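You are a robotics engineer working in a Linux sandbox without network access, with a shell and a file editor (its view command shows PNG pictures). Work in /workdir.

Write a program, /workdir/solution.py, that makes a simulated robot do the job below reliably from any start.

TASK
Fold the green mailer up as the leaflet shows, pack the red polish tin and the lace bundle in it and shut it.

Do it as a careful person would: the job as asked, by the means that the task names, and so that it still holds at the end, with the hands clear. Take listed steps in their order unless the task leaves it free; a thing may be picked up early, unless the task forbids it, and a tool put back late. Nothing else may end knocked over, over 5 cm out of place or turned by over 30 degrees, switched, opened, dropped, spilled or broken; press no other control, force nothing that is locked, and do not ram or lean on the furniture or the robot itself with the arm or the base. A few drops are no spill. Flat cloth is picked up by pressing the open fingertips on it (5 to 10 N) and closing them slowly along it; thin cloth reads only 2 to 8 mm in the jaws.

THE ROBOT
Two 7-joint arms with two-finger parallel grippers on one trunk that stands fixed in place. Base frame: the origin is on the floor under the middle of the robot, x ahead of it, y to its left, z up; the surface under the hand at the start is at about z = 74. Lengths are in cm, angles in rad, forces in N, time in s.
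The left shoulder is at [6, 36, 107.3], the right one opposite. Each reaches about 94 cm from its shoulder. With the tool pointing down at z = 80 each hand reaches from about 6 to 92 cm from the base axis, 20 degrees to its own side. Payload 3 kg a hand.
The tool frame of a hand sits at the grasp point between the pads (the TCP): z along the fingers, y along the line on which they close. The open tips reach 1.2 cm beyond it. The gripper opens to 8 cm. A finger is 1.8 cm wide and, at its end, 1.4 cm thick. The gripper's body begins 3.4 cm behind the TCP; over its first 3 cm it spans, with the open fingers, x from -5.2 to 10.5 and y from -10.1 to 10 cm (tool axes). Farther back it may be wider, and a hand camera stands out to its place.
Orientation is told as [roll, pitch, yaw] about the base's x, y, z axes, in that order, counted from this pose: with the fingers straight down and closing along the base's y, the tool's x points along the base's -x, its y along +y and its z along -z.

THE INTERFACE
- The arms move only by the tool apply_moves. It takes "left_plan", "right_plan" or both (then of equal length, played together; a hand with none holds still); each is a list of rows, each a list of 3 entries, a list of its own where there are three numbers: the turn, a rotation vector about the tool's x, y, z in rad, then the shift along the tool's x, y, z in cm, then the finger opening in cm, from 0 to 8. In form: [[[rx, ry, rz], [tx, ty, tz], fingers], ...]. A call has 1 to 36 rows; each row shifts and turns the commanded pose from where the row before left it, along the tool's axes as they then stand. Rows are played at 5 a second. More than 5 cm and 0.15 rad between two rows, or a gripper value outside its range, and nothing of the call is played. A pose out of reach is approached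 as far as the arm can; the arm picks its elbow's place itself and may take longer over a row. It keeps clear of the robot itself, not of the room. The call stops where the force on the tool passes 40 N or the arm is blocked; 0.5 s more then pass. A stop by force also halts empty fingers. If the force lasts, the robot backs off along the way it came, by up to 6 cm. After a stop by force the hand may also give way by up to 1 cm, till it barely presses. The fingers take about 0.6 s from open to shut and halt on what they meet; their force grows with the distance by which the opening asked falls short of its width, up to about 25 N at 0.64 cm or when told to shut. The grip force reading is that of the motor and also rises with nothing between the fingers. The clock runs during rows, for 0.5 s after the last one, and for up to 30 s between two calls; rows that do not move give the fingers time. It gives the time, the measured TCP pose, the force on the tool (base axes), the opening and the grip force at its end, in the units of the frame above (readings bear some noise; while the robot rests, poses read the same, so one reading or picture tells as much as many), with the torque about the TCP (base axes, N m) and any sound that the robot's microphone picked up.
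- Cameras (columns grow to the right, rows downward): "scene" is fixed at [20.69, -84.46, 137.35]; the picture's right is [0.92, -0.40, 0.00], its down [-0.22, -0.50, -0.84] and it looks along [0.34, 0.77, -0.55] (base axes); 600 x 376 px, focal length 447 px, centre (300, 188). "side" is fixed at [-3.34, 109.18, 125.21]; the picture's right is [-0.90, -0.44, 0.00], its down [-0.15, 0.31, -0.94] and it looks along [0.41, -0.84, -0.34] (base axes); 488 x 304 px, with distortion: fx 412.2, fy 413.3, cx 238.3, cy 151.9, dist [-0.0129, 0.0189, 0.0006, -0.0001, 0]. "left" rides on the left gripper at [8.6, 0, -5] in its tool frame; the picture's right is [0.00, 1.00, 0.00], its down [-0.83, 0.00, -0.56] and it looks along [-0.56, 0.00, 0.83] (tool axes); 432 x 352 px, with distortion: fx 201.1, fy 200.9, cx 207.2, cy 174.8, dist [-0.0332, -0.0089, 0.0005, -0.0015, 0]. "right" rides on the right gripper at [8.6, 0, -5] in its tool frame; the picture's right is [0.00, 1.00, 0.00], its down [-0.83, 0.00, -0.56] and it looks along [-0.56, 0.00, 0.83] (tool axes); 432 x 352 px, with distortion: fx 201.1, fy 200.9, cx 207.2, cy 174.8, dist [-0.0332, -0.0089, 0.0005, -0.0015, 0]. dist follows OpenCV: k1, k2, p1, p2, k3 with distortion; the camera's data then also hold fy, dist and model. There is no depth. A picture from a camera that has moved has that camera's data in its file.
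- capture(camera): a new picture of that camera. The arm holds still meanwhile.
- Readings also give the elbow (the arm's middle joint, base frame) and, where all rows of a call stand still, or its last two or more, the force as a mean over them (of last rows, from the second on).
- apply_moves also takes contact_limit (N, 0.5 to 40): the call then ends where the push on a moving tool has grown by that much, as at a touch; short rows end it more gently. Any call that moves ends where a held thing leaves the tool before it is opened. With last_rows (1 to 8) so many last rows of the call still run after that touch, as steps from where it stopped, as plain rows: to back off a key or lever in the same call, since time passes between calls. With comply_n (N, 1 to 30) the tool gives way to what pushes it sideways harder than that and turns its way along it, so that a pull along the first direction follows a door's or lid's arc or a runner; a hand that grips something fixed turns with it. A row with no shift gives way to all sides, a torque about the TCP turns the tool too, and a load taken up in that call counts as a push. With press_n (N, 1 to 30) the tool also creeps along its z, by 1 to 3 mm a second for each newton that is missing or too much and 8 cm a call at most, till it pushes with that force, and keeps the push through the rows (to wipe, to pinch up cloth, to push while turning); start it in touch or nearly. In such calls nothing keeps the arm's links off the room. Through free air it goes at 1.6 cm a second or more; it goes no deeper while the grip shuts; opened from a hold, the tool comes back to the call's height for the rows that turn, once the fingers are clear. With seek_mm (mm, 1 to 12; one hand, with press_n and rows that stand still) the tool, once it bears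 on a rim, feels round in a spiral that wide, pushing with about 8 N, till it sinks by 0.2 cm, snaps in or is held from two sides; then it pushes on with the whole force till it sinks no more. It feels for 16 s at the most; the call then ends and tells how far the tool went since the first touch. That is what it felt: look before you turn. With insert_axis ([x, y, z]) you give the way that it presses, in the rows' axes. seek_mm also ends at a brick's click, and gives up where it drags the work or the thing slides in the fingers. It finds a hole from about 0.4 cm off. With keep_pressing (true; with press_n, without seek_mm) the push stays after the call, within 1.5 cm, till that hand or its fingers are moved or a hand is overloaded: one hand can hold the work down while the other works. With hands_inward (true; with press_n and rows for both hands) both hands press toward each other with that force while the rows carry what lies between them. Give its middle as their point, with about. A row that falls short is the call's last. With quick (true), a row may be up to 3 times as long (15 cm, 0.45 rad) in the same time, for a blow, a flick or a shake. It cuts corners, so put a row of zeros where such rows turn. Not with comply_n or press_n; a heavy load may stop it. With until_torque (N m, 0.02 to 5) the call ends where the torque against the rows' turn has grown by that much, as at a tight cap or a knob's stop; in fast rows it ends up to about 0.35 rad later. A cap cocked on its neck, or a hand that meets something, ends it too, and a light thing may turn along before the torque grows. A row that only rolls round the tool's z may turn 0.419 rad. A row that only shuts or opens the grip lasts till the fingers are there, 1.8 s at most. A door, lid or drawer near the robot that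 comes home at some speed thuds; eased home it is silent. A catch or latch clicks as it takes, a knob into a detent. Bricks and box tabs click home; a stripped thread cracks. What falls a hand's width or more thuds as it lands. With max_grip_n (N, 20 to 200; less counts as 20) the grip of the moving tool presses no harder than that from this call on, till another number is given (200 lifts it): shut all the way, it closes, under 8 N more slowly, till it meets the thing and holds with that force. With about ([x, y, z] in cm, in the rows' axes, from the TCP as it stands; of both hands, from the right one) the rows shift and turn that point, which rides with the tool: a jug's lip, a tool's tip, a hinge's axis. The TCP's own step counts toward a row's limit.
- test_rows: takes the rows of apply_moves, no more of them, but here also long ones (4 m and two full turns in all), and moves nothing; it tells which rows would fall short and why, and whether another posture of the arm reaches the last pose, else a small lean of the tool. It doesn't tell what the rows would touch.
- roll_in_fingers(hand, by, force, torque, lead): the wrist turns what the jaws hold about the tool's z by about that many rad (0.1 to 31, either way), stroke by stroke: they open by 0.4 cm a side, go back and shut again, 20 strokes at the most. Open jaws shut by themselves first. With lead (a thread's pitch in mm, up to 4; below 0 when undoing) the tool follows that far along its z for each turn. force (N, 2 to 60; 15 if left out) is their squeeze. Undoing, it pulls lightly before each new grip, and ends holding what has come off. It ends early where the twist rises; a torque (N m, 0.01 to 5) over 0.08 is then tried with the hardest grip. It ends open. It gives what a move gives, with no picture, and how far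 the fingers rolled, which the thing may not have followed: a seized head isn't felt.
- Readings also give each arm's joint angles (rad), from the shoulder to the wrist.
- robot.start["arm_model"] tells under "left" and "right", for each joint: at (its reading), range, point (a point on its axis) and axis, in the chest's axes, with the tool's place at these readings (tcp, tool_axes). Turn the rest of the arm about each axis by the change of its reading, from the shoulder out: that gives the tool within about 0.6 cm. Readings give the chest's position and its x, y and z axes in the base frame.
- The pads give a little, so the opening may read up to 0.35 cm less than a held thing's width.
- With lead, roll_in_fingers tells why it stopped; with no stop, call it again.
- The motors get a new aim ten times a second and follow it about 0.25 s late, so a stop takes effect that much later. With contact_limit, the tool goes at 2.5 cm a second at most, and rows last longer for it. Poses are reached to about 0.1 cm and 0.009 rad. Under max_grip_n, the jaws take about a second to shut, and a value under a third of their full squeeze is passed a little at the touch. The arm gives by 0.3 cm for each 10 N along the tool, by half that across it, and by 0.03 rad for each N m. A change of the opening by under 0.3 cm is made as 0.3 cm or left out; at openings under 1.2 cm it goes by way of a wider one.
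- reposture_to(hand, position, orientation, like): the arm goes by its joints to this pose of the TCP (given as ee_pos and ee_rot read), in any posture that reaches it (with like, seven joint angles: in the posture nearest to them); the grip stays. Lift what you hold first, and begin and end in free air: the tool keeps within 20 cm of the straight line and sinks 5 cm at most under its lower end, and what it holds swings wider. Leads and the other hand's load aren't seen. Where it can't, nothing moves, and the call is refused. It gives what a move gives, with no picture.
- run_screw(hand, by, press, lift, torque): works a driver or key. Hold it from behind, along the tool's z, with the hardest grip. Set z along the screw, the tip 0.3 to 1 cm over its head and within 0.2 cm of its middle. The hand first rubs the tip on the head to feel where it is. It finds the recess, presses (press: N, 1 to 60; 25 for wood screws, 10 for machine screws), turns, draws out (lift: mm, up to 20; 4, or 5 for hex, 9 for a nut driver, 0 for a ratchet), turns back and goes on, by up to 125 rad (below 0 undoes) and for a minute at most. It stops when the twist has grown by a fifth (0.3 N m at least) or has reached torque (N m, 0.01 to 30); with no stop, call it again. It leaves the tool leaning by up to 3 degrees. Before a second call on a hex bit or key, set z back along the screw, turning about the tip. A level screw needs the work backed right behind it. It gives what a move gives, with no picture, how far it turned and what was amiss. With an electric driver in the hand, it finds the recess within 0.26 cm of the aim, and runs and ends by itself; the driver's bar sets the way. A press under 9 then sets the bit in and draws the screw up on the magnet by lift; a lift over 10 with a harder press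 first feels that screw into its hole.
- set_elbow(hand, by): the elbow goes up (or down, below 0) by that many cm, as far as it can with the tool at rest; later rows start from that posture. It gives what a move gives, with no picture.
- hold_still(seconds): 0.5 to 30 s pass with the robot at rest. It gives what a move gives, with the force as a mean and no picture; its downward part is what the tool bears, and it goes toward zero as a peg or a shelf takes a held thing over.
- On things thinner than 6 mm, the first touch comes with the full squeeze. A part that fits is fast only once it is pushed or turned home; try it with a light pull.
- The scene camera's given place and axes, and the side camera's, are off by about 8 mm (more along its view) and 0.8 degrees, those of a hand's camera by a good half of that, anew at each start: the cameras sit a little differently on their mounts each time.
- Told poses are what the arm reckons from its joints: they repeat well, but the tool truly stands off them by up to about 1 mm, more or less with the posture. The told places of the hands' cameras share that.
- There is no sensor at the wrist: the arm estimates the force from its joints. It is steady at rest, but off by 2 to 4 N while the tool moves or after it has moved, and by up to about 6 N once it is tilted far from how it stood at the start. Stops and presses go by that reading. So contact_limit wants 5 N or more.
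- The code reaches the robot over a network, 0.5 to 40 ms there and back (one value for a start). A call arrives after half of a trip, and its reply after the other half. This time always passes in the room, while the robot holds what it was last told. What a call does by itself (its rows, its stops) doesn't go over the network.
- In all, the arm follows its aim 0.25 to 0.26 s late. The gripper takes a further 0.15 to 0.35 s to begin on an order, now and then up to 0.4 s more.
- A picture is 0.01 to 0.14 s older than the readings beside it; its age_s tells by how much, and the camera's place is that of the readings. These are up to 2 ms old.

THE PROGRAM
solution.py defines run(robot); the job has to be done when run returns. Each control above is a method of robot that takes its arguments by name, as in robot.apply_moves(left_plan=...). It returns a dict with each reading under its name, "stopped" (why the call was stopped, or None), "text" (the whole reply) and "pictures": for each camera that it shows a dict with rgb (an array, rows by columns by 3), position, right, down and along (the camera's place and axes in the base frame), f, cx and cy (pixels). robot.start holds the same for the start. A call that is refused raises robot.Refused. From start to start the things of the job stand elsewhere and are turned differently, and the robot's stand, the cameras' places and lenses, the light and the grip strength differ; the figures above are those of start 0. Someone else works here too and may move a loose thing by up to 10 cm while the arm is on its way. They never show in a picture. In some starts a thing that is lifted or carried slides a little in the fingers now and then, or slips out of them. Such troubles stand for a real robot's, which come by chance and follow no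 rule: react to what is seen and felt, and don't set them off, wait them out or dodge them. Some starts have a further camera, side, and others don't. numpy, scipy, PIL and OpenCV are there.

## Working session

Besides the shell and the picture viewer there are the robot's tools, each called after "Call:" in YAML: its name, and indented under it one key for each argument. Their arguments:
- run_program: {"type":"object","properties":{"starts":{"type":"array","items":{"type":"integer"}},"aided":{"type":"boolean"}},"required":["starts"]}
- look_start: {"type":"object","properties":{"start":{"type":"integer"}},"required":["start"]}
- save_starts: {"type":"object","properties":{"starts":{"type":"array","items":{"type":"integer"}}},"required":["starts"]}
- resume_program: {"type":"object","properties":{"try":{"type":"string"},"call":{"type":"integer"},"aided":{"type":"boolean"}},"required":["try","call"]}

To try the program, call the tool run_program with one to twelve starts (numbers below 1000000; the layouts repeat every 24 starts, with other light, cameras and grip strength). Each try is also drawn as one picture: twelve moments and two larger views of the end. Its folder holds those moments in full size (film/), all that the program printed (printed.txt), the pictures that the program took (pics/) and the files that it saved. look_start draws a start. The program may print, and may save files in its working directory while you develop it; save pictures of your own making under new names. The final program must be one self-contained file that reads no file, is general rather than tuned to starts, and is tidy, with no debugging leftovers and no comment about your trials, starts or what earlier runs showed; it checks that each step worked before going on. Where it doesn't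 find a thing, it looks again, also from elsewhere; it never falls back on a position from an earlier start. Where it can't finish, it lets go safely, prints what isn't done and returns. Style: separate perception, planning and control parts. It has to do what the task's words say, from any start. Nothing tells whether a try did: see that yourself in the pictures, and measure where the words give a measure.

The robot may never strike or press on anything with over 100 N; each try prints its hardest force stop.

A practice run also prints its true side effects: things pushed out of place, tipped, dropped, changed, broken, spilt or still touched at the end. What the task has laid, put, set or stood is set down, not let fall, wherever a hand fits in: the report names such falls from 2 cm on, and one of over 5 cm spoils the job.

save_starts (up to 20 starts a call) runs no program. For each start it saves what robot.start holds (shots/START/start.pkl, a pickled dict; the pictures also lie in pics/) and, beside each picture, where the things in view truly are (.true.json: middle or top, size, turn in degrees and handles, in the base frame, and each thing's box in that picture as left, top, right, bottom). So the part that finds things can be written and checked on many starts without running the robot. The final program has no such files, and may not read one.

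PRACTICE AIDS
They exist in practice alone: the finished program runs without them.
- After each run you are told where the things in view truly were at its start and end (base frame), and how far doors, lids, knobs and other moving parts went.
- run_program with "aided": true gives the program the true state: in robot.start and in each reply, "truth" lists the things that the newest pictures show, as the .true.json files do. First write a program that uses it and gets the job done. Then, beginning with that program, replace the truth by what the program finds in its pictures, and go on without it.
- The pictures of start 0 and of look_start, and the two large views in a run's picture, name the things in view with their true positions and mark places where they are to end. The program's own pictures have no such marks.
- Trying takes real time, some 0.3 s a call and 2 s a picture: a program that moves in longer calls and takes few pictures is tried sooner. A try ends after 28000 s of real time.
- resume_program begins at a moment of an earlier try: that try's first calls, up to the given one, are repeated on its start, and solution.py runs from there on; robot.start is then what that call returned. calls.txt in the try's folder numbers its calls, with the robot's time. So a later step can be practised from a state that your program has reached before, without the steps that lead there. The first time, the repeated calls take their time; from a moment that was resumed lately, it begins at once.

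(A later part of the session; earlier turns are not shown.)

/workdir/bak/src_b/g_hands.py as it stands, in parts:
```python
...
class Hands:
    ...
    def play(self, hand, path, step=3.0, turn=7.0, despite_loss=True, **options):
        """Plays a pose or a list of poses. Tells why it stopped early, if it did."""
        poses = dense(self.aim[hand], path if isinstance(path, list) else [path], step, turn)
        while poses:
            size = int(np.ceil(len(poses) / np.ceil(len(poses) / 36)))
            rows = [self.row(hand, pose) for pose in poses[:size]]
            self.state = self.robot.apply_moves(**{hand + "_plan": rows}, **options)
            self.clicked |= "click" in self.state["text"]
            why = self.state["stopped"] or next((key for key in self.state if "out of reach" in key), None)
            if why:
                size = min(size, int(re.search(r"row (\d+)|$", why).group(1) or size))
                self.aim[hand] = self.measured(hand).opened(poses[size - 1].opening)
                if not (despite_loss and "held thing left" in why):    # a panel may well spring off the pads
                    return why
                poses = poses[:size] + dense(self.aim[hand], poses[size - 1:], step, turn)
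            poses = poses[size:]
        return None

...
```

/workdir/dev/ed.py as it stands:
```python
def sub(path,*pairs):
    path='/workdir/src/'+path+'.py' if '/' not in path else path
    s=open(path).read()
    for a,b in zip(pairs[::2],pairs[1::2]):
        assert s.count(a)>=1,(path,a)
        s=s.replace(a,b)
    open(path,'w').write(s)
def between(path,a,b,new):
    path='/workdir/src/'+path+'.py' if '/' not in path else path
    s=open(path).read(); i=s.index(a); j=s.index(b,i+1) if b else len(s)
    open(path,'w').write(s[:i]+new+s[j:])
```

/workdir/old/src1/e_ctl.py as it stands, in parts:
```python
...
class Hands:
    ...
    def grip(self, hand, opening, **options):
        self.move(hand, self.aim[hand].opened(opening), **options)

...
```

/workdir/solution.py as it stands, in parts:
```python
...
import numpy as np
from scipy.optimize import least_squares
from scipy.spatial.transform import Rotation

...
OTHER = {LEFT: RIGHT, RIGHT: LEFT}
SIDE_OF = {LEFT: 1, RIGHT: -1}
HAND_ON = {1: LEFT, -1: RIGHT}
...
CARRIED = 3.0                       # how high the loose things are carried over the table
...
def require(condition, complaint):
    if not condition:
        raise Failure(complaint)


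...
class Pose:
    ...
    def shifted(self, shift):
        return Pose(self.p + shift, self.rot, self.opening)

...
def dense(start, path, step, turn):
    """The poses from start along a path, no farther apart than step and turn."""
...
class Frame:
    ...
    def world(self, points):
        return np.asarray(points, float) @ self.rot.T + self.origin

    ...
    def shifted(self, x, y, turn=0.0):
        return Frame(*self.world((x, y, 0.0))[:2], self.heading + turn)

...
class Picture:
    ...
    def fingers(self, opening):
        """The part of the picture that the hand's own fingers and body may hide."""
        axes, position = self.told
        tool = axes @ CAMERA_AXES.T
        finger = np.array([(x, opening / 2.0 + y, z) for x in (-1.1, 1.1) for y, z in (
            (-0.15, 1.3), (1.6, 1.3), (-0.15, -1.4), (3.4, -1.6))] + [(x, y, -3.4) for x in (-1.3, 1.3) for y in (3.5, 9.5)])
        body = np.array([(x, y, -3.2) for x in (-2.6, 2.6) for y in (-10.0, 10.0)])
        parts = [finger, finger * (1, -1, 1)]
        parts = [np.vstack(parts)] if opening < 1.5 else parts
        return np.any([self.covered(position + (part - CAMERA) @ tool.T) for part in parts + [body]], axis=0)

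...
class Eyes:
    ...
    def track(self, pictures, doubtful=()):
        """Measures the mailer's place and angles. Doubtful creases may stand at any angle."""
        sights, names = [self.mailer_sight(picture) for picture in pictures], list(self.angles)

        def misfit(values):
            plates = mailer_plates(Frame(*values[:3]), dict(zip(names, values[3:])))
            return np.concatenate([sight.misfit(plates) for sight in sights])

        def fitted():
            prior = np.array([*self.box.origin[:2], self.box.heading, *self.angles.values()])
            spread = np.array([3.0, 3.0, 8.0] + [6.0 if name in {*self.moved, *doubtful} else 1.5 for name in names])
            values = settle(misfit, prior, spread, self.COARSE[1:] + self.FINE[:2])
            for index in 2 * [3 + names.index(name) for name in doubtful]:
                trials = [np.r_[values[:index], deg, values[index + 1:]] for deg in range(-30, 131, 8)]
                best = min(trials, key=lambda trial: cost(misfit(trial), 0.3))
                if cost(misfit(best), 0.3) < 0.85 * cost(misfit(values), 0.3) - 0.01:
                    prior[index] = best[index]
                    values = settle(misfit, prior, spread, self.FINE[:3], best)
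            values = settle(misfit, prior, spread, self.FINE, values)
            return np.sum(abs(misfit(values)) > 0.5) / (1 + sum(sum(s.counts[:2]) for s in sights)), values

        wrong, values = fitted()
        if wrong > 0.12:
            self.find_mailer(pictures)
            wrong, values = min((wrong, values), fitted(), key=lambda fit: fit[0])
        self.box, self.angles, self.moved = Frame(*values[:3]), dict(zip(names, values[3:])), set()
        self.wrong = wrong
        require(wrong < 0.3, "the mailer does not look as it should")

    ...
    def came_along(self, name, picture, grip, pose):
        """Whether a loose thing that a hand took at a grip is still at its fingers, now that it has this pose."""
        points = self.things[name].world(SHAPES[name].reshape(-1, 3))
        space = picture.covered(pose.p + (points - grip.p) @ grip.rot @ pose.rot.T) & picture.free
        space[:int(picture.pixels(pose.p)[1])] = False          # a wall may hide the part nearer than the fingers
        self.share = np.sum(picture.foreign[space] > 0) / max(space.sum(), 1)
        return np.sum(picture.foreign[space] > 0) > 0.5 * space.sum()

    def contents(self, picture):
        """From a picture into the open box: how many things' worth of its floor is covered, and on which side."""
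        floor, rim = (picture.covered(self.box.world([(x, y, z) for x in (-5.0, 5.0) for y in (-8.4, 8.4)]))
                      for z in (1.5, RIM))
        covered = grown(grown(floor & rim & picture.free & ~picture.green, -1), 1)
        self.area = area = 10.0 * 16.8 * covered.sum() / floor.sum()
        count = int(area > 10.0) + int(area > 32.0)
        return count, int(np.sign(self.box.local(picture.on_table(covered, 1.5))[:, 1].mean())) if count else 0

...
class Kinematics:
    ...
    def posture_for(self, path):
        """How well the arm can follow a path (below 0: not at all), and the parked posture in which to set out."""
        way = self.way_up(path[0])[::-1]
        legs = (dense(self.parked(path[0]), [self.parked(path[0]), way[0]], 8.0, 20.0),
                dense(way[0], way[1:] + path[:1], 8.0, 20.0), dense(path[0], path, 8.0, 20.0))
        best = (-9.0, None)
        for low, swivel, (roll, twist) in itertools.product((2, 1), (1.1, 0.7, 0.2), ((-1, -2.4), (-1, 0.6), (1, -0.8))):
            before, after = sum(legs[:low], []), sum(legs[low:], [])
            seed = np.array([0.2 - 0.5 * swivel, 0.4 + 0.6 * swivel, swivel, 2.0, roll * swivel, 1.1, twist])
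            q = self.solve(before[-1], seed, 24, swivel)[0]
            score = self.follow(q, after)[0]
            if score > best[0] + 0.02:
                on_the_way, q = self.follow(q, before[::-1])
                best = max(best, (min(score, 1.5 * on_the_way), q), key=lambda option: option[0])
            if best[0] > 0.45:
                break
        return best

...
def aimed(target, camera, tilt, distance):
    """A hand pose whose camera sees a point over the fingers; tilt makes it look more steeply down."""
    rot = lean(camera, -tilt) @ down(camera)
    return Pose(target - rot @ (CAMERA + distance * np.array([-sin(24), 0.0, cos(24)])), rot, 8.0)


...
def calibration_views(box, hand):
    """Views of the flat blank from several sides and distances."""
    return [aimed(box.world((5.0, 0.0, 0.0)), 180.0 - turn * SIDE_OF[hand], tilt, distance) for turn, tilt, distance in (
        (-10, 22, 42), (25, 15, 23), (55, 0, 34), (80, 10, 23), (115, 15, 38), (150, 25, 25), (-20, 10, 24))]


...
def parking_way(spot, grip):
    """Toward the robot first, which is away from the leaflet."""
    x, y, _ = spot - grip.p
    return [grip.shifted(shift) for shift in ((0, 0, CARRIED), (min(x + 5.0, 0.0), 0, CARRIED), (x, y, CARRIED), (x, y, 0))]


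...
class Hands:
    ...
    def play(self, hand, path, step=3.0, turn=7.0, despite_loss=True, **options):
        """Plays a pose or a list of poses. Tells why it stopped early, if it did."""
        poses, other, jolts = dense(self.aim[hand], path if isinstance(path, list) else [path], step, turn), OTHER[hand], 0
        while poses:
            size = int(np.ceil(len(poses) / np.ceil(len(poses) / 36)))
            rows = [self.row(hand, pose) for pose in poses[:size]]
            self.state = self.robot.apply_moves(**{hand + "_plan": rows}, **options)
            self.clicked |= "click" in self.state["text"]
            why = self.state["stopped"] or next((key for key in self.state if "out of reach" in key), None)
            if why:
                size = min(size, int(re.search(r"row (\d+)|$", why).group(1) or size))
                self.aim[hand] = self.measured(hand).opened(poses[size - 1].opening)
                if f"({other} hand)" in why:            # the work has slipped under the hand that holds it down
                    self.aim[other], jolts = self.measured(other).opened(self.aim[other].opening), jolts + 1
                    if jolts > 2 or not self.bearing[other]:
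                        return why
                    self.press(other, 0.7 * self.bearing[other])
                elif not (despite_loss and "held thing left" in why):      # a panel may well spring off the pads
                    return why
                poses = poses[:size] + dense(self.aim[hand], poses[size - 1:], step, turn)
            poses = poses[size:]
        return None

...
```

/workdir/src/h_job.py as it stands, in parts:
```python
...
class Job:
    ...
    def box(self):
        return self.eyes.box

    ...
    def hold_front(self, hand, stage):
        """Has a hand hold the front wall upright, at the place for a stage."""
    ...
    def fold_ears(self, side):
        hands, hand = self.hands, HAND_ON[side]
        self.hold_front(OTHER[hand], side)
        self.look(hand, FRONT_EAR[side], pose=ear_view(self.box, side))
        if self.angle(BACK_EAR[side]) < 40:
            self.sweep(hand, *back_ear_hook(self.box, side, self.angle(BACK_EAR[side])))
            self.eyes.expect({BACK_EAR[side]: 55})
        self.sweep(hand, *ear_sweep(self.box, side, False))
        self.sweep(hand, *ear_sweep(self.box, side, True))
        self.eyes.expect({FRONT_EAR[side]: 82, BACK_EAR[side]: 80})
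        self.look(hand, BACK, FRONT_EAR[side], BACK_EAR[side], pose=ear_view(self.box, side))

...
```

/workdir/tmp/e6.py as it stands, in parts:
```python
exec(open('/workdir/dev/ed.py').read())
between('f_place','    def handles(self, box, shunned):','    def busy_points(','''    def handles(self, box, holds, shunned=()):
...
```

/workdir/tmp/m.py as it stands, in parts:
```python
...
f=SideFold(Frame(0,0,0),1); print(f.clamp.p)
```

```bash
cd /workdir && python3 - <<'E'
exec(open('dev/ed.py').read())
sub('a_base','from scipy.optimize import least_squares\n','')
sub('c_zeyes','''        finger = np.array([(x, opening / 2.0 + y, z) for x in (-1.1, 1.1) for y, z in (
            (-0.15, 1.3), (1.6, 1.3), (-0.15, -1.4), (3.4, -1.6))] + [(x, y, -3.4) for x in (-1.3, 1.3) for y in (3.5, 9.5)])
''','''        finger = np.array([(x, opening / 2.0 + y, z) for x in (-1.1, 1.1)
                           for y, z in ((-0.15, 1.3), (1.6, 1.3), (-0.15, -1.4), (3.4, -1.6))]
                          + [(x, y, -3.4) for x in (-1.3, 1.3) for y in (3.5, 9.5)])
''','        self.wrong = wrong\n','','self.area = area =','area =','        self.share = np.sum(picture.foreign[space] > 0) / max(space.sum(), 1)\n','')
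sub('d_arm','''        best = (-9.0, None)
        for low, swivel, (roll, twist) in itertools.product((2, 1), (1.1, 0.7, 0.2), ((-1, -2.4), (-1, 0.6), (1, -0.8))):
''','''        best, wrists = (-9.0, None), ((-1, -2.4), (-1, 0.6), (1, -0.8))
        for low, swivel, (roll, twist) in itertools.product((2, 1), (1.1, 0.7, 0.2), wrists):
''')
sub('f_place','''    return [aimed(box.world((5.0, 0.0, 0.0)), 180.0 - turn * SIDE_OF[hand], tilt, distance) for turn, tilt, distance in (
        (-10, 22, 42), (25, 15, 23), (55, 0, 34), (80, 10, 23), (115, 15, 38), (150, 25, 25), (-20, 10, 24))]
''','''    views = (-10, 22, 42), (25, 15, 23), (55, 0, 34), (80, 10, 23), (115, 15, 38), (150, 25, 25), (-20, 10, 24)
    return [aimed(box.world((5.0, 0.0, 0.0)), 180.0 - turn * SIDE_OF[hand], tilt, distance)
            for turn, tilt, distance in views]
''','''    return [grip.shifted(shift) for shift in ((0, 0, CARRIED), (min(x + 5.0, 0.0), 0, CARRIED), (x, y, CARRIED), (x, y, 0))]
''','''    shifts = (0, 0, CARRIED), (min(x + 5.0, 0.0), 0, CARRIED), (x, y, CARRIED), (x, y, 0)
    return [grip.shifted(shift) for shift in shifts]
''')
sub('g_hands','''        poses, other, jolts = dense(self.aim[hand], path if isinstance(path, list) else [path], step, turn), OTHER[hand], 0
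''','''        poses = dense(self.aim[hand], path if isinstance(path, list) else [path], step, turn)
        other, jolts = OTHER[hand], 0
''')
sub('h_job','''        hands, hand = self.hands, HAND_ON[side]
        self.hold_front(OTHER[hand], side)''','''        hand = HAND_ON[side]
        self.hold_front(OTHER[hand], side)''')
E
cat > dev/mk.sh <<'E'
#!/bin/bash
# solution.py = src parts + dev files named as args + test read from stdin
cd /workdir; F=""; for f in "$@"; do F="$F dev/$f.py"; done; cat src/*.py $F - > solution.py
if [ -n "$F" ]; then sed -i 's/^        require(wrong < 0.3/        self.wrong = wrong; require(wrong < 0.3/; s/^        area = 10.0/        self.area = area = 10.0/; s/^        return np.sum(picture.foreign\[space\] > 0) >/        self.share = np.mean(picture.foreign[space] > 0); return np.sum(picture.foreign[space] > 0) >/' solution.py; fi
python3 -m py_compile solution.py
E
sed -n 322,330p src/h_job.py; awk 'length>120{print FILENAME":"FNR": "length}' src/*.py; mkdir -p bak/src_j; cp src/* bak/src_j/; dev/mk.sh tr <<< "TRIES=4"; grep -n "self.wrong\|self.area\|self.share" solution.py
```

```text
            self.eyes.expect({FRONT: 90})
        self.drag_to(hand, stage)

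    def fold_ears(self, side):
        hand = HAND_ON[side]
        self.hold_front(OTHER[hand], side)
        self.look(hand, FRONT_EAR[side], pose=ear_view(self.box, side))
        if self.angle(BACK_EAR[side]) < 40:
            self.sweep(hand, *back_ear_hook(self.box, side, self.angle(BACK_EAR[side])))
567:        self.wrong = wrong; require(wrong < 0.3, "the mailer does not look as it should")
588:        self.share = np.mean(picture.foreign[space] > 0); return np.sum(picture.foreign[space] > 0) > 0.5 * space.sum()
595:        self.area = area = 10.0 * 16.8 * covered.sum() / floor.sum()
```

Call:
run_program:
  starts: [110,111,112,113,114,115,116,117,118,119,120,121]
  aided: true

```text
start 110: the program ran to its end; ended at 1072 s after 636 calls; force stops 0; side effects: none; picture: runs/099_start110/film.png
truly, at the start (base frame, cm): green mailer middle [51.5, 13.9, 74.1], turned -108.0 degrees; red polish tin middle [43.6, 38.0, 75.0], turned 64.0 degrees; green mailer inside top [51.9, 13.8, 74.3], turned -108.0 degrees; lace bundle middle [58.6, -27.9, 74.8], turned -2.0 degrees; green mailer left front ear middle [47.0, 28.0, 74.1], turned to -0.0 degrees (shut 90.0, open 0.0); green mailer front wall middle [43.1, 16.7, 74.1], turned to 0.0 degrees (shut 90.0, open 0.0); green mailer left outer wall middle [55.6, 26.3, 74.1], turned to -0.0 degrees (shut 90.0, open 0.0); green mailer left wall top middle [56.7, 29.6, 74.1], turned to 0.0 degrees (shut 90.0, open 0.0); green mailer left inner wall middle [57.7, 32.8, 74.1], turned to 0.0 degrees (shut 90.0, open 0.0); green mailer left back ear middle [63.5, 22.6, 74.1], turned to 0.0 degrees (shut 90.0, open 0.0); green mailer back wall middle [59.8, 11.2, 74.1], turned to -0.0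 degrees (shut 90.0, open 0.0); green mailer right front ear middle [39.5, 5.3, 74.1], turned to -0.0 degrees (shut 90.0, open 0.0); green mailer right outer wall middle [47.4, 1.6, 74.1], turned to -0.0 degrees (shut 90.0, open 0.0); green mailer right inner wall middle [45.2, -5.0, 74.1], turned to 0.0 degrees (shut 90.0, open 0.0); green mailer left lid wing middle [71.5, 18.9, 74.1], turned to 0.0 degrees (shut 90.0, open 0.0); green mailer right back ear middle [55.9, -0.2, 74.1], turned to 0.0 degrees (shut 90.0, open 0.0)
truly, at the end (base frame, cm): green mailer middle [49.3, 14.0, 74.1], turned -97.0 degrees; red polish tin middle [48.3, 17.5, 75.3], turned 58.0 degrees; green mailer inside top [49.7, 13.9, 74.3], turned -97.0 degrees; lace bundle middle [49.2, 10.8, 75.1], turned 22.0 degrees; green mailer left wall top middle [50.4, 23.4, 80.5], turned to 87.8 degrees (shut 90.0, open 0.0); green mailer left front ear middle [47.2, 23.8, 77.2], turned to 89.5 degrees (shut 90.0, open 0.0); green mailer left outer wall middle [50.4, 23.8, 77.3], turned to 89.6 degrees (shut 90.0, open 0.0); green mailer left lid wing middle [50.4, 22.5, 77.9], turned to 91.9 degrees (shut 90.0, open 0.0); green mailer left inner wall middle [50.3, 23.1, 77.4], turned to 91.6 degrees (shut 90.0, open 0.0); green mailer left back ear middle [53.4, 23.1, 77.1], turned to 89.5 degrees (shut 90.0, open 0.0); green mailer lid middle [49.3, 14.0, 80.2], turned to 91.2 degrees (shut 90.0, open 0.0); green mailer front wall middle [43.6, 14.6, 77.3], turned to 89.2 degrees (shut 90.0, open 0.0); green mailer tuck flap middle [43.9, 14.6, 77.2], turned to 88.4 degrees (shut 90.0, open 0.0); green mailer back wall middle [54.8, 13.3, 77.3], turned to 91.2 degrees (shut 90.0, open 0.0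)
truly, parts that move: green mailer left front ear turns from 90 (shut) to 0 (open) degrees: -0 at the start, -0 to 161.4 on the way, 89.5 at the end; green mailer front wall turns from 90 (shut) to 0 (open) degrees: 0 at the start, 0 to 90.4 on the way, 89.2 at the end; green mailer left outer wall turns from 90 (shut) to 0 (open) degrees: -0 at the start, -1.9 to 90.5 on the way, 89.6 at the end; green mailer left wall top turns from 90 (shut) to 0 (open) degrees: 0 at the start, -0.2 to 90.5 on the way, 87.8 at the end; green mailer left inner wall turns from 90 (shut) to 0 (open) degrees: 0 at the start, -0.2 to 125.7 on the way, 91.6 at the end; green mailer left back ear turns from 90 (shut) to 0 (open) degrees: 0 at the start, -66 to 153.7 on the way, 89.5 at the end; green mailer back wall turns from 90 (shut) to 0 (open) degrees: -0 at the start, -0.4 to 160.1 on the way, 91.2 at the end; green mailer right front ear turns from 90 (shut) to 0 (open) degrees: -0 at the start, -4 to 159.2 on the way, 89.5 at the end

start 111: the program ran to its end; ended at 1291 s after 796 calls; force stops 0; side effects: none; picture: runs/099_start111/film.png
truly, at the start (base frame, cm): green mailer middle [60.6, -3.2, 74.1], turned -48.0 degrees; red polish tin middle [54.9, 27.0, 75.0], turned -177.0 degrees; green mailer inside top [60.9, -2.9, 74.3], turned -48.0 degrees; lace bundle middle [55.6, -26.7, 74.8], turned -2.0 degrees; green mailer left lid wing middle [66.1, 16.7, 74.1], turned to 0.0 degrees (shut 90.0, open 0.0); green mailer left back ear middle [58.9, 11.5, 74.1], turned to 0.0 degrees (shut 90.0, open 0.0); green mailer right front ear middle [62.3, -17.9, 74.1], turned to -0.0 degrees (shut 90.0, open 0.0); green mailer left inner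 wall middle [47.2, 11.5, 74.1], turned to 0.0 degrees (shut 90.0, open 0.0); green mailer left wall top middle [49.5, 9.0, 74.1], turned to 0.0 degrees (shut 90.0, open 0.0); leaflet middle [87.8, -40.8, 87.3], turned -94.0 degrees; green mailer right inner wall middle [74.1, -17.9, 74.1], turned to 0.0 degrees (shut 90.0, open 0.0); green mailer lid middle [73.5, 8.6, 74.1], turned to -0.0 degrees (shut 90.0, open 0.0); green mailer right wall top middle [71.7, -15.4, 74.1], turned to 0.0 degrees (shut 90.0, open 0.0); green mailer tuck flap middle [79.6, 14.2, 74.1], turned to -0.0 degrees (shut 90.0, open 0.0); green mailer left outer wall middle [51.9, 6.4, 74.1], turned to -0.0 degrees (shut 90.0, open 0.0); green mailer right outer wall middle [69.4, -12.8, 74.1], turned to -0.0 degrees (shut 90.0, open 0.0)
truly, at the end (base frame, cm): green mailer middle [52.9, 7.3, 74.1], turned -81.0 degrees; red polish tin middle [50.6, 10.6, 75.3], turned 146.0 degrees; green mailer inside top [53.3, 7.4, 74.3], turned -81.0 degrees; lace bundle middle [53.5, 4.6, 75.1], turned 37.0 degrees; green mailer left wall top middle [51.4, 16.7, 80.5], turned to 87.5 degrees (shut 90.0, open 0.0); green mailer left outer wall middle [51.3, 17.0, 77.3], turned to 89.6 degrees (shut 90.0, open 0.0); green mailer left front ear middle [48.2, 16.2, 77.2], turned to 89.5 degrees (shut 90.0, open 0.0); green mailer left lid wing middle [51.6, 15.8, 77.9], turned to 92.1 degrees (shut 90.0, open 0.0); green mailer left inner wall middle [51.4, 16.3, 77.4], turned to 91.8 degrees (shut 90.0, open 0.0); green mailer left back ear middle [54.4, 17.2, 77.1], turned to 89.5 degrees (shut 90.0, open 0.0)
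truly, parts that move: green mailer left lid wing turns from 90 (shut) to 0 (open) degrees: 0 at the start, 0 to 172 on the way, 92.1 at the end; green mailer left back ear turns from 90 (shut) to 0 (open) degrees: 0 at the start, -65.4 to 150.6 on the way, 89.5 at the end; green mailer right front ear turns from 90 (shut) to 0 (open) degrees: -0 at the start, -1.4 to 163.7 on the way, 89.5 at the end; green mailer left inner wall turns from 90 (shut) to 0 (open) degrees: 0 at the start, -0.1 to 123.7 on the way, 91.8 at the end; green mailer left wall top turns from 90 (shut) to 0 (open) degrees: 0 at the start, 0 to 90.6 on the way, 87.5 at the end; green mailer right inner wall turns from 90 (shut) to 0 (open) degrees: 0 at the start, 0 to 132.7 on the way, 91.9 at the end; green mailer lid turns from 90 (shut) to 0 (open) degrees: -0 at the start, -0.9 to 91.2 on the way, 91.2 at the end; green mailer right wall top turns from 90 (shut) to 0 (open) degrees: 0 at the start, -0.5 to 91 on the way, 87.4 at the end

start 112: the program ran to its end; ended at 1164 s after 693 calls; force stops 0; side effects: none; picture: runs/099_start112/film.png
truly, at the start (base frame, cm): green mailer middle [44.8, 4.0, 74.1], turned -105.0 degrees; red polish tin middle [38.6, 31.1, 75.0], turned -117.0 degrees; green mailer inside top [45.2, 3.9, 74.3], turned -105.0 degrees; lace bundle middle [30.0, -27.7, 74.8], turned -136.0 degrees; green mailer left inner wall middle [49.9, 23.3, 74.1], turned to 0.0 degrees (shut 90.0, open 0.0); green mailer left wall top middle [49.0, 19.9, 74.1], turned to 0.0 degrees (shut 90.0, open 0.0); green mailer left outer wall middle [48.1, 16.6, 74.1], turned to -0.0 degrees (shut 90.0, open 0.0); green mailer left front ear middle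 [39.5, 17.8, 74.1], turned to -0.0 degrees (shut 90.0, open 0.0); leaflet middle [65.7, -38.3, 87.3], turned -72.0 degrees; green mailer left back ear middle [56.3, 13.4, 74.1], turned to 0.0 degrees (shut 90.0, open 0.0); green mailer right lid wing middle [58.8, -11.1, 74.1], turned to 0.0 degrees (shut 90.0, open 0.0); green mailer right back ear middle [50.1, -9.8, 74.1], turned to 0.0 degrees (shut 90.0, open 0.0); green mailer front wall middle [36.3, 6.3, 74.1], turned to 0.0 degrees (shut 90.0, open 0.0); green mailer left lid wing middle [64.5, 10.2, 74.1], turned to 0.0 degrees (shut 90.0, open 0.0); green mailer right inner wall middle [39.7, -15.2, 74.1], turned to 0.0 degrees (shut 90.0, open 0.0); green mailer back wall middle [53.3, 1.7, 74.1], turned to -0.0 degrees (shut 90.0, open 0.0)
truly, at the end (base frame, cm): green mailer middle [52.4, 29.2, 74.1], turned -93.0 degrees; red polish tin middle [51.2, 32.7, 75.3], turned -119.0 degrees; green mailer inside top [52.8, 29.2, 74.3], turned -93.0 degrees; lace bundle middle [52.3, 25.7, 75.1], turned -153.0 degrees; green mailer left wall top middle [52.9, 38.7, 80.5], turned to 87.5 degrees (shut 90.0, open 0.0); green mailer lid middle [52.5, 29.2, 80.2], turned to 91.3 degrees (shut 90.0, open 0.0); green mailer left lid wing middle [53.0, 37.8, 77.9], turned to 92.2 degrees (shut 90.0, open 0.0); green mailer left front ear middle [49.8, 38.9, 77.2], turned to 89.5 degrees (shut 90.0, open 0.0); green mailer left outer wall middle [53.0, 39.0, 77.3], turned to 89.6 degrees (shut 90.0, open 0.0); green mailer left inner wall middle [52.9, 38.3, 77.4], turned to 91.9 degrees (shut 90.0, open 0.0); green mailer left back ear middle [56.0, 38.5, 77.1], turned to 89.5 degrees (shut 90.0, open 0.0);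 green mailer front wall middle [46.8, 29.5, 77.3], turned to 89.3 degrees (shut 90.0, open 0.0); green mailer tuck flap middle [47.1, 29.5, 77.2], turned to 88.3 degrees (shut 90.0, open 0.0); leaflet middle [65.7, -38.3, 87.3], turned -72.0 degrees; green mailer back wall middle [58.0, 28.9, 77.3], turned to 91.1 degrees (shut 90.0, open 0.0); green mailer right wall top middle [51.9, 19.7, 80.5], turned to 87.2 degrees (shut 90.0, open 0.0)
truly, parts that move: green mailer left inner wall turns from 90 (shut) to 0 (open) degrees: 0 at the start, -0.1 to 122.8 on the way, 91.9 at the end; green mailer left wall top turns from 90 (shut) to 0 (open) degrees: 0 at the start, -0.1 to 90.8 on the way, 87.5 at the end; green mailer left outer wall turns from 90 (shut) to 0 (open) degrees: -0 at the start, -1.2 to 90.5 on the way, 89.6 at the end; green mailer left front ear turns from 90 (shut) to 0 (open) degrees: -0 at the start, -0 to 159.4 on the way, 89.5 at the end; green mailer left back ear turns from 90 (shut) to 0 (open) degrees: 0 at the start, -67.4 to 153.7 on the way, 89.5 at the end; green mailer right lid wing turns from 90 (shut) to 0 (open) degrees: 0 at the start, -0.5 to 172 on the way, 92.6 at the end; green mailer right back ear turns from 90 (shut) to 0 (open) degrees: 0 at the start, -67.4 to 162 on the way, 89.5 at the end; green mailer front wall turns from 90 (shut) to 0 (open) degrees: 0 at the start, 0 to 90.1 on the way, 89.3 at the end

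start 113: the program ran to its end; ended at 1249 s after 725 calls; force stops 1, the hardest at 41 N; side effects: none; picture: runs/099_start113/film.png
truly, at the start (base frame, cm): green mailer middle [58.5, 4.9, 74.1], turned -24.0 degrees; red polish tin middle [36.1, 23.4, 75.0], turned 109.0 degrees; green mailer inside top [58.7, 5.3, 74.3], turned -24.0 degrees; lace bundle middle [62.3, -19.7, 74.8], turned -25.0 degrees; green mailer front wall middle [55.0, -3.1, 74.1], turned to 0.0 degrees (shut 90.0, open 0.0); green mailer right front ear middle [66.0, -7.8, 74.1], turned to -0.0 degrees (shut 90.0, open 0.0); green mailer left front ear middle [44.0, 1.8, 74.1], turned to -0.0 degrees (shut 90.0, open 0.0); green mailer left lid wing middle [55.4, 25.4, 74.1], turned to 0.0 degrees (shut 90.0, open 0.0); green mailer lid middle [65.5, 20.9, 74.1], turned to -0.0 degrees (shut 90.0, open 0.0); green mailer tuck flap middle [68.8, 28.5, 74.1], turned to -0.0 degrees (shut 90.0, open 0.0); green mailer left back ear middle [51.0, 17.7, 74.1], turned to 0.0 degrees (shut 90.0, open 0.0); green mailer back wall middle [62.0, 13.0, 74.1], turned to -0.0 degrees (shut 90.0, open 0.0); green mailer right outer wall middle [70.4, -0.3, 74.1], turned to -0.0 degrees (shut 90.0, open 0.0); green mailer left outer wall middle [46.6, 10.1, 74.1], turned to -0.0 degrees (shut 90.0, open 0.0); green mailer right wall top middle [73.6, -1.7, 74.1], turned to 0.0 degrees (shut 90.0, open 0.0); green mailer left wall top middle [43.4, 11.5, 74.1], turned to 0.0 degrees (shut 90.0, open 0.0)
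truly, at the end (base frame, cm): green mailer middle [43.5, 2.0, 74.1], turned -93.0 degrees; red polish tin middle [42.7, 5.7, 75.3], turned -162.0 degrees; green mailer inside top [43.9, 2.0, 74.3], turned -93.0 degrees; lace bundle middle [43.3, -0.9, 75.1], turned 24.0 degrees; green mailer left wall top middle [44.0, 11.5, 80.5], turned to 87.0 degrees (shut 90.0, open 0.0); green mailer right wall top middle [43.1, -7.5, 80.5], turned to 86.6 degrees (shut 90.0, open 0.0); green mailer left outer wall middle [44.0, 11.9, 77.3], turned to 89.6 degrees (shut 90.0, open 0.0); green mailer left lid wing middle [44.0, 10.7, 77.9], turned to 91.1 degrees (shut 90.0, open 0.0); green mailer left inner wall middle [43.9, 11.1, 77.4], turned to 92.3 degrees (shut 90.0, open 0.0); green mailer left back ear middle [47.0, 11.4, 77.1], turned to 89.5 degrees (shut 90.0, open 0.0); green mailer left front ear middle [40.8, 11.7, 77.2], turned to 89.5 degrees (shut 90.0, open 0.0)
truly, parts that move: green mailer front wall turns from 90 (shut) to 0 (open) degrees: 0 at the start, 0 to 90.5 on the way, 89.5 at the end; green mailer right front ear turns from 90 (shut) to 0 (open) degrees: -0 at the start, -1.4 to 162 on the way, 89.5 at the end; green mailer left front ear turns from 90 (shut) to 0 (open) degrees: -0 at the start, -0 to 162.7 on the way, 89.5 at the end; green mailer left lid wing turns from 90 (shut) to 0 (open) degrees: 0 at the start, 0 to 172 on the way, 91.1 at the end; green mailer lid turns from 90 (shut) to 0 (open) degrees: -0 at the start, -0.8 to 91.5 on the way, 91.5 at the end; green mailer tuck flap turns from 90 (shut) to 0 (open) degrees: -0 at the start, -0 to 114.9 on the way, 88.1 at the end; green mailer left back ear turns from 90 (shut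) to 0 (open) degrees: 0 at the start, -67 to 150.9 on the way, 89.5 at the end; green mailer back wall turns from 90 (shut) to 0 (open) degrees: -0 at the start, -0.4 to 160.5 on the way, 90.9 at the end

start 114: the program ran to its end; ended at 982 s after 584 calls; force stops 0; side effects: none; picture: runs/099_start114/film.png
truly, at the start (base frame, cm): green mailer middle [43.8, -13.4, 74.1], turned -98.0 degrees; red polish tin middle [66.3, 5.8, 75.0], turned -22.0 degrees; green mailer inside top [44.2, -13.4, 74.3], turned -98.0 degrees; lace bundle middle [37.0, -40.6, 74.8], turned 150.0 degrees; green mailer right inner wall middle [40.9, -33.1, 74.1], turned to 0.0 degrees (shut 90.0, open 0.0); green mailer left lid wing middle [62.7, -5.0, 74.1], turned to 0.0 degrees (shut 90.0, open 0.0); green mailer right wall top middle [41.4, -29.7, 74.1], turned to 0.0 degrees (shut 90.0, open 0.0); green mailer left back ear middle [54.1, -2.7, 74.1], turned to 0.0 degrees (shut 90.0, open 0.0); green mailer left inner wall middle [46.6, 6.3, 74.1], turned to 0.0 degrees (shut 90.0, open 0.0); green mailer right outer wall middle [41.9, -26.2, 74.1], turned to -0.0 degrees (shut 90.0, open 0.0); green mailer right back ear middle [50.6, -26.5, 74.1], turned to 0.0 degrees (shut 90.0, open 0.0); green mailer left wall top middle [46.1, 2.9, 74.1], turned to 0.0 degrees (shut 90.0, open 0.0); green mailer left outer wall middle [45.6, -0.5, 74.1], turned to -0.0 degrees (shut 90.0, open 0.0); green mailer right front ear middle [33.5, -24.0, 74.1], turned to -0.0 degrees (shut 90.0, open 0.0); green mailer right lid wing middle [59.5, -26.8, 74.1], turned to 0.0 degrees (shut 90.0, open 0.0); green mailer lid middle [61.0, -15.9, 74.1], turned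 to -0.0 degrees (shut 90.0, open 0.0)
truly, at the end (base frame, cm): green mailer middle [52.6, 11.0, 74.1], turned -82.0 degrees; red polish tin middle [50.5, 14.2, 75.3], turned -59.0 degrees; green mailer inside top [53.0, 11.0, 74.3], turned -82.0 degrees; lace bundle middle [53.3, 7.9, 75.1], turned 36.0 degrees; green mailer left wall top middle [51.3, 20.4, 80.5], turned to 88.0 degrees (shut 90.0, open 0.0); green mailer left outer wall middle [51.3, 20.7, 77.3], turned to 89.6 degrees (shut 90.0, open 0.0); green mailer left lid wing middle [51.6, 19.6, 77.9], turned to 91.6 degrees (shut 90.0, open 0.0); green mailer left front ear middle [48.2, 20.0, 77.2], turned to 89.5 degrees (shut 90.0, open 0.0); green mailer left inner wall middle [51.4, 20.0, 77.4], turned to 91.3 degrees (shut 90.0, open 0.0); green mailer left back ear middle [54.4, 20.8, 77.1], turned to 89.5 degrees (shut 90.0, open 0.0); green mailer lid middle [52.7, 11.0, 80.2], turned to 91.5 degrees (shut 90.0, open 0.0)
truly, parts that move: green mailer right inner wall turns from 90 (shut) to 0 (open) degrees: 0 at the start, 0 to 132.3 on the way, 92.3 at the end; green mailer left lid wing turns from 90 (shut) to 0 (open) degrees: 0 at the start, 0 to 172 on the way, 91.6 at the end; green mailer right wall top turns from 90 (shut) to 0 (open) degrees: 0 at the start, -0.1 to 90.4 on the way, 87 at the end; green mailer left back ear turns from 90 (shut) to 0 (open) degrees: 0 at the start, -58.6 to 151.7 on the way, 89.5 at the end; green mailer left inner wall turns from 90 (shut) to 0 (open) degrees: 0 at the start, -0.2 to 125.1 on the way, 91.3 at the end; green mailer right outer wall turns from 90 (shut) to 0 (open) degrees: -0 at the start, -7.2 to 90.5 on the way, 89.6 at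 the end; green mailer right back ear turns from 90 (shut) to 0 (open) degrees: 0 at the start, -58.6 to 159.9 on the way, 89.5 at the end; green mailer left wall top turns from 90 (shut) to 0 (open) degrees: 0 at the start, -0.4 to 90.6 on the way, 88 at the end

start 115: the program ran to its end; ended at 1100 s after 645 calls; force stops 1, the hardest at 40 N; side effects: none; picture: runs/099_start115/film.png
truly, at the start (base frame, cm): green mailer middle [45.0, -11.1, 74.1], turned 31.0 degrees; red polish tin middle [44.2, 27.6, 75.0], turned -130.0 degrees; green mailer inside top [44.8, -10.7, 74.3], turned 31.0 degrees; lace bundle middle [53.5, -33.6, 74.8], turned -28.0 degrees; green mailer left front ear middle [39.2, -24.7, 74.1], turned to -0.0 degrees (shut 90.0, open 0.0); green mailer front wall middle [49.5, -18.6, 74.1], turned to 0.0 degrees (shut 90.0, open 0.0); leaflet middle [79.2, -44.9, 87.3], turned -108.0 degrees; green mailer right lid wing middle [45.5, 9.6, 74.1], turned to 0.0 degrees (shut 90.0, open 0.0); green mailer right back ear middle [50.9, 2.6, 74.1], turned to 0.0 degrees (shut 90.0, open 0.0); green mailer right front ear middle [59.8, -12.3, 74.1], turned to -0.0 degrees (shut 90.0, open 0.0); green mailer left outer wall middle [33.9, -17.7, 74.1], turned to -0.0 degrees (shut 90.0, open 0.0); green mailer right inner wall middle [62.1, -0.8, 74.1], turned to 0.0 degrees (shut 90.0, open 0.0); green mailer left wall top middle [30.9, -19.5, 74.1], turned to -0.0 degrees (shut 90.0, open 0.0); green mailer right wall top middle [59.2, -2.6, 74.1], turned to 0.0 degrees (shut 90.0, open 0.0); green mailer right outer wall middle [56.2, -4.4, 74.1], turned to -0.0 degrees (shut 90.0, open 0.0); green mailer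 left inner wall middle [28.0, -21.3, 74.1], turned to 0.0 degrees (shut 90.0, open 0.0)
truly, at the end (base frame, cm): green mailer middle [52.9, 11.1, 74.1], turned -87.0 degrees; red polish tin middle [50.9, 14.5, 75.3], turned -40.0 degrees; green mailer inside top [53.3, 11.2, 74.3], turned -87.0 degrees; lace bundle middle [53.2, 8.2, 75.1], turned 32.0 degrees; green mailer left wall top middle [52.5, 20.7, 80.5], turned to 88.1 degrees (shut 90.0, open 0.0); green mailer left front ear middle [49.3, 20.5, 77.2], turned to 89.5 degrees (shut 90.0, open 0.0); green mailer left outer wall middle [52.5, 21.0, 77.3], turned to 89.6 degrees (shut 90.0, open 0.0); green mailer left lid wing middle [52.6, 19.7, 77.9], turned to 93.9 degrees (shut 90.0, open 0.0); green mailer left inner wall middle [52.5, 20.3, 77.4], turned to 91.3 degrees (shut 90.0, open 0.0); green mailer left back ear middle [55.6, 20.8, 77.1], turned to 89.5 degrees (shut 90.0, open 0.0); green mailer lid middle [53.0, 11.1, 80.2], turned to 91.5 degrees (shut 90.0, open 0.0)
truly, parts that move: green mailer left front ear turns from 90 (shut) to 0 (open) degrees: -0 at the start, -0 to 162.3 on the way, 89.5 at the end; green mailer front wall turns from 90 (shut) to 0 (open) degrees: 0 at the start, 0 to 90 on the way, 89.5 at the end; green mailer right lid wing turns from 90 (shut) to 0 (open) degrees: 0 at the start, 0 to 172 on the way, 92 at the end; green mailer right back ear turns from 90 (shut) to 0 (open) degrees: 0 at the start, -62.9 to 161.2 on the way, 89.5 at the end; green mailer right front ear turns from 90 (shut) to 0 (open) degrees: -0 at the start, -2 to 165.9 on the way, 89.5 at the end; green mailer left outer wall turns from 90 (shut) to 0 (open) degrees: -0 at the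 start, -2 to 90.5 on the way, 89.6 at the end; green mailer right inner wall turns from 90 (shut) to 0 (open) degrees: 0 at the start, 0 to 134.5 on the way, 91.6 at the end; green mailer left wall top turns from 90 (shut) to 0 (open) degrees: -0 at the start, -0.2 to 90.6 on the way, 88.1 at the end

start 116: the program ran to its end; ended at 1087 s after 649 calls; force stops 0; side effects: none; picture: runs/099_start116/film.png
truly, at the start (base frame, cm): green mailer middle [52.4, -9.2, 74.1], turned 29.0 degrees; red polish tin middle [65.8, 25.8, 75.0], turned -42.0 degrees; green mailer inside top [52.2, -8.8, 74.3], turned 29.0 degrees; lace bundle middle [55.7, -30.8, 74.8], turned 176.0 degrees; green mailer right lid wing middle [53.5, 11.4, 74.1], turned to 0.0 degrees (shut 90.0, open 0.0); green mailer tuck flap middle [39.9, 13.3, 74.1], turned to -0.0 degrees (shut 90.0, open 0.0); green mailer lid middle [43.9, 6.1, 74.1], turned to -0.0 degrees (shut 90.0, open 0.0); green mailer right back ear middle [58.7, 4.2, 74.1], turned to 0.0 degrees (shut 90.0, open 0.0); green mailer left front ear middle [46.1, -22.6, 74.1], turned to -0.0 degrees (shut 90.0, open 0.0); green mailer front wall middle [56.6, -16.9, 74.1], turned to 0.0 degrees (shut 90.0, open 0.0); green mailer back wall middle [48.1, -1.5, 74.1], turned to -0.0 degrees (shut 90.0, open 0.0); green mailer left outer wall middle [41.0, -15.5, 74.1], turned to -0.0 degrees (shut 90.0, open 0.0); green mailer left wall top middle [37.9, -17.2, 74.1], turned to -0.0 degrees (shut 90.0, open 0.0); green mailer left lid wing middle [34.2, 0.7, 74.1], turned to 0.0 degrees (shut 90.0, open 0.0); green mailer left inner wall middle [34.9, -18.8, 74.1], turned to -0.0 degrees (shut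 90.0, open 0.0); green mailer right outer wall middle [63.7, -2.9, 74.1], turned to -0.0 degrees (shut 90.0, open 0.0)
truly, at the end (base frame, cm): green mailer middle [52.9, 7.5, 74.1], turned -82.0 degrees; red polish tin middle [51.1, 10.6, 75.3], turned -33.0 degrees; green mailer inside top [53.3, 7.6, 74.3], turned -82.0 degrees; lace bundle middle [53.3, 4.6, 75.1], turned -147.0 degrees; green mailer left wall top middle [51.5, 17.0, 80.5], turned to 87.6 degrees (shut 90.0, open 0.0); green mailer left outer wall middle [51.5, 17.3, 77.3], turned to 89.6 degrees (shut 90.0, open 0.0); green mailer left front ear middle [48.4, 16.5, 77.2], turned to 89.5 degrees (shut 90.0, open 0.0); green mailer left lid wing middle [51.8, 16.1, 77.9], turned to 91.8 degrees (shut 90.0, open 0.0); green mailer left inner wall middle [51.6, 16.6, 77.4], turned to 91.7 degrees (shut 90.0, open 0.0); green mailer left back ear middle [54.6, 17.4, 77.1], turned to 89.5 degrees (shut 90.0, open 0.0)
truly, parts that move: green mailer right lid wing turns from 90 (shut) to 0 (open) degrees: 0 at the start, 0 to 172 on the way, 90.6 at the end; green mailer tuck flap turns from 90 (shut) to 0 (open) degrees: -0 at the start, -0 to 106.5 on the way, 88.1 at the end; green mailer lid turns from 90 (shut) to 0 (open) degrees: -0 at the start, -0.7 to 91.5 on the way, 91.5 at the end; green mailer right back ear turns from 90 (shut) to 0 (open) degrees: 0 at the start, -54.1 to 166.2 on the way, 89.5 at the end; green mailer left front ear turns from 90 (shut) to 0 (open) degrees: -0 at the start, -1.5 to 159.5 on the way, 89.5 at the end; green mailer front wall turns from 90 (shut) to 0 (open) degrees: 0 at the start, 0 to 90.2 on the way, 89.4 at the end; green mailer back wall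 turns from 90 (shut) to 0 (open) degrees: -0 at the start, -0.4 to 156.6 on the way, 90.9 at the end; green mailer left outer wall turns from 90 (shut) to 0 (open) degrees: -0 at the start, -0 to 90.4 on the way, 89.6 at the end

start 117: the program ran to its end; ended at 1073 s after 620 calls; force stops 0; side effects: none; picture: runs/099_start117/film.png
truly, at the start (base frame, cm): green mailer middle [55.3, 9.7, 74.1], turned 63.0 degrees; red polish tin middle [62.4, 41.3, 75.0], turned -95.0 degrees; green mailer inside top [54.9, 9.9, 74.3], turned 63.0 degrees; lace bundle middle [36.3, -34.9, 74.8], turned 18.0 degrees; green mailer right lid wing middle [44.8, 27.5, 74.1], turned to 0.0 degrees (shut 90.0, open 0.0); green mailer right back ear middle [53.0, 24.4, 74.1], turned to 0.0 degrees (shut 90.0, open 0.0); green mailer lid middle [39.8, 17.7, 74.1], turned to -0.0 degrees (shut 90.0, open 0.0); green mailer tuck flap middle [32.4, 21.5, 74.1], turned to -0.0 degrees (shut 90.0, open 0.0); green mailer back wall middle [47.5, 13.8, 74.1], turned to -0.0 degrees (shut 90.0, open 0.0); green mailer right outer wall middle [61.2, 21.3, 74.1], turned to -0.0 degrees (shut 90.0, open 0.0); green mailer right wall top middle [62.8, 24.4, 74.1], turned to 0.0 degrees (shut 90.0, open 0.0); green mailer right inner wall middle [64.4, 27.5, 74.1], turned to 0.0 degrees (shut 90.0, open 0.0); green mailer left lid wing middle [34.7, 7.9, 74.1], turned to 0.0 degrees (shut 90.0, open 0.0); green mailer left front ear middle [57.6, -4.9, 74.1], turned to -0.0 degrees (shut 90.0, open 0.0); green mailer left back ear middle [42.1, 3.0, 74.1], turned to 0.0 degrees (shut 90.0, open 0.0); green mailer left inner wall middle [46.2, -8.0, 74.1],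 turned to 0.0 degrees (shut 90.0, open 0.0)
truly, at the end (base frame, cm): green mailer middle [52.6, 29.1, 74.1], turned -92.0 degrees; red polish tin middle [51.3, 32.9, 75.3], turned -98.0 degrees; green mailer inside top [53.0, 29.1, 74.3], turned -92.0 degrees; lace bundle middle [52.6, 26.0, 75.1], turned -154.0 degrees; green mailer left wall top middle [52.9, 38.7, 80.5], turned to 87.0 degrees (shut 90.0, open 0.0); green mailer lid middle [52.7, 29.1, 80.2], turned to 91.4 degrees (shut 90.0, open 0.0); green mailer left lid wing middle [53.0, 37.7, 77.9], turned to 92.6 degrees (shut 90.0, open 0.0); green mailer left front ear middle [49.8, 38.8, 77.2], turned to 89.5 degrees (shut 90.0, open 0.0); green mailer left outer wall middle [52.9, 39.0, 77.3], turned to 89.6 degrees (shut 90.0, open 0.0); green mailer left inner wall middle [52.9, 38.3, 77.4], turned to 92.3 degrees (shut 90.0, open 0.0); green mailer left back ear middle [56.0, 38.6, 77.1], turned to 89.5 degrees (shut 90.0, open 0.0); green mailer front wall middle [46.9, 29.3, 77.3], turned to 89.3 degrees (shut 90.0, open 0.0); green mailer tuck flap middle [47.2, 29.3, 77.2], turned to 88.2 degrees (shut 90.0, open 0.0); green mailer back wall middle [58.2, 29.0, 77.3], turned to 91.0 degrees (shut 90.0, open 0.0); green mailer right wall top middle [52.3, 19.6, 80.5], turned to 87.3 degrees (shut 90.0, open 0.0); green mailer right lid wing middle [52.4, 20.6, 77.9], turned to 92.5 degrees (shut 90.0, open 0.0)
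truly, parts that move: green mailer right lid wing turns from 90 (shut) to 0 (open) degrees: 0 at the start, 0 to 172 on the way, 92.5 at the end; green mailer right back ear turns from 90 (shut) to 0 (open) degrees: 0 at the start, -65.6 to 161.6 on the way, 89.5 at the end; green mailer lid turns from 90 (shut) to 0 (open) degrees: -0 at the start, -1.3 to 91.5 on the way, 91.4 at the end; green mailer tuck flap turns from 90 (shut) to 0 (open) degrees: -0 at the start, -0 to 105.7 on the way, 88.2 at the end; green mailer back wall turns from 90 (shut) to 0 (open) degrees: -0 at the start, -0.4 to 160.1 on the way, 91 at the end; green mailer right outer wall turns from 90 (shut) to 0 (open) degrees: -0 at the start, -0.3 to 90.5 on the way, 89.6 at the end; green mailer right wall top turns from 90 (shut) to 0 (open) degrees: 0 at the start, -0.5 to 90.6 on the way, 87.3 at the end; green mailer right inner wall turns from 90 (shut) to 0 (open) degrees: 0 at the start, 0 to 132.2 on the way, 92 at the end

start 118: the program ran to its end; ended at 1085 s after 658 calls; force stops 1, the hardest at 40 N; side effects: none; picture: runs/099_start118/film.png
truly, at the start (base frame, cm): green mailer middle [54.4, 1.3, 74.1], turned -83.0 degrees; red polish tin middle [65.2, 25.1, 75.0], turned 38.0 degrees; green mailer inside top [54.8, 1.3, 74.3], turned -83.0 degrees; lace bundle middle [53.3, -37.0, 74.8], turned -75.0 degrees; green mailer right front ear middle [47.2, -11.7, 74.1], turned to -0.0 degrees (shut 90.0, open 0.0); green mailer right inner wall middle [56.8, -18.5, 74.1], turned to 0.0 degrees (shut 90.0, open 0.0); green mailer right wall top middle [56.4, -15.1, 74.1], turned to 0.0 degrees (shut 90.0, open 0.0); green mailer right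 outer wall middle [56.0, -11.6, 74.1], turned to -0.0 degrees (shut 90.0, open 0.0); green mailer left inner wall middle [51.9, 21.1, 74.1], turned to 0.0 degrees (shut 90.0, open 0.0); green mailer left wall top middle [52.3, 17.7, 74.1], turned to 0.0 degrees (shut 90.0, open 0.0); green mailer left back ear middle [61.5, 14.3, 74.1], turned to 0.0 degrees (shut 90.0, open 0.0); green mailer left outer wall middle [52.8, 14.2, 74.1], turned to -0.0 degrees (shut 90.0, open 0.0); green mailer left lid wing middle [70.4, 14.4, 74.1], turned to 0.0 degrees (shut 90.0, open 0.0); green mailer right back ear middle [64.4, -9.5, 74.1], turned to 0.0 degrees (shut 90.0, open 0.0); green mailer front wall middle [45.7, 0.2, 74.1], turned to 0.0 degrees (shut 90.0, open 0.0); green mailer left front ear middle [44.3, 12.1, 74.1], turned to -0.0 degrees (shut 90.0, open 0.0)
truly, at the end (base frame, cm): green mailer middle [48.3, 3.0, 74.1], turned -97.0 degrees; red polish tin middle [47.7, 6.5, 75.3], turned 29.0 degrees; green mailer inside top [48.7, 2.9, 74.3], turned -97.0 degrees; lace bundle middle [47.6, -0.3, 75.1], turned 23.0 degrees; green mailer left wall top middle [49.5, 12.4, 80.5], turned to 86.7 degrees (shut 90.0, open 0.0); green mailer left lid wing middle [49.1, 11.5, 78.8], turned to 92.6 degrees (shut 90.0, open 0.0); green mailer left front ear middle [46.4, 12.8, 77.2], turned to 89.5 degrees (shut 90.0, open 0.0); green mailer left outer wall middle [49.5, 12.7, 77.3], turned to 89.6 degrees (shut 90.0, open 0.0); green mailer left inner wall middle [49.4, 12.0, 77.4], turned to 92.6 degrees (shut 90.0, open 0.0); green mailer right wall top middle [47.0, -6.5, 80.5], turned to 87.2 degrees (shut 90.0, open 0.0); green mailer left back ear middle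 [52.6, 12.0, 77.1], turned to 89.5 degrees (shut 90.0, open 0.0)
truly, parts that move: green mailer right front ear turns from 90 (shut) to 0 (open) degrees: -0 at the start, -0 to 160.9 on the way, 89.5 at the end; green mailer right inner wall turns from 90 (shut) to 0 (open) degrees: 0 at the start, 0 to 129.5 on the way, 92.1 at the end; green mailer right wall top turns from 90 (shut) to 0 (open) degrees: 0 at the start, -0.2 to 90.5 on the way, 87.2 at the end; green mailer right outer wall turns from 90 (shut) to 0 (open) degrees: -0 at the start, -4.4 to 90.5 on the way, 89.6 at the end; green mailer left inner wall turns from 90 (shut) to 0 (open) degrees: 0 at the start, -0.1 to 127.1 on the way, 92.6 at the end; green mailer left wall top turns from 90 (shut) to 0 (open) degrees: 0 at the start, -0.1 to 89.6 on the way, 86.7 at the end; green mailer left back ear turns from 90 (shut) to 0 (open) degrees: 0 at the start, -64.4 to 153.7 on the way, 89.5 at the end; green mailer left outer wall turns from 90 (shut) to 0 (open) degrees: -0 at the start, -1 to 90.5 on the way, 89.6 at the end

start 119: the program ran to its end; ended at 1029 s after 608 calls; force stops 1, the hardest at 40 N; side effects: none; picture: runs/099_start119/film.png
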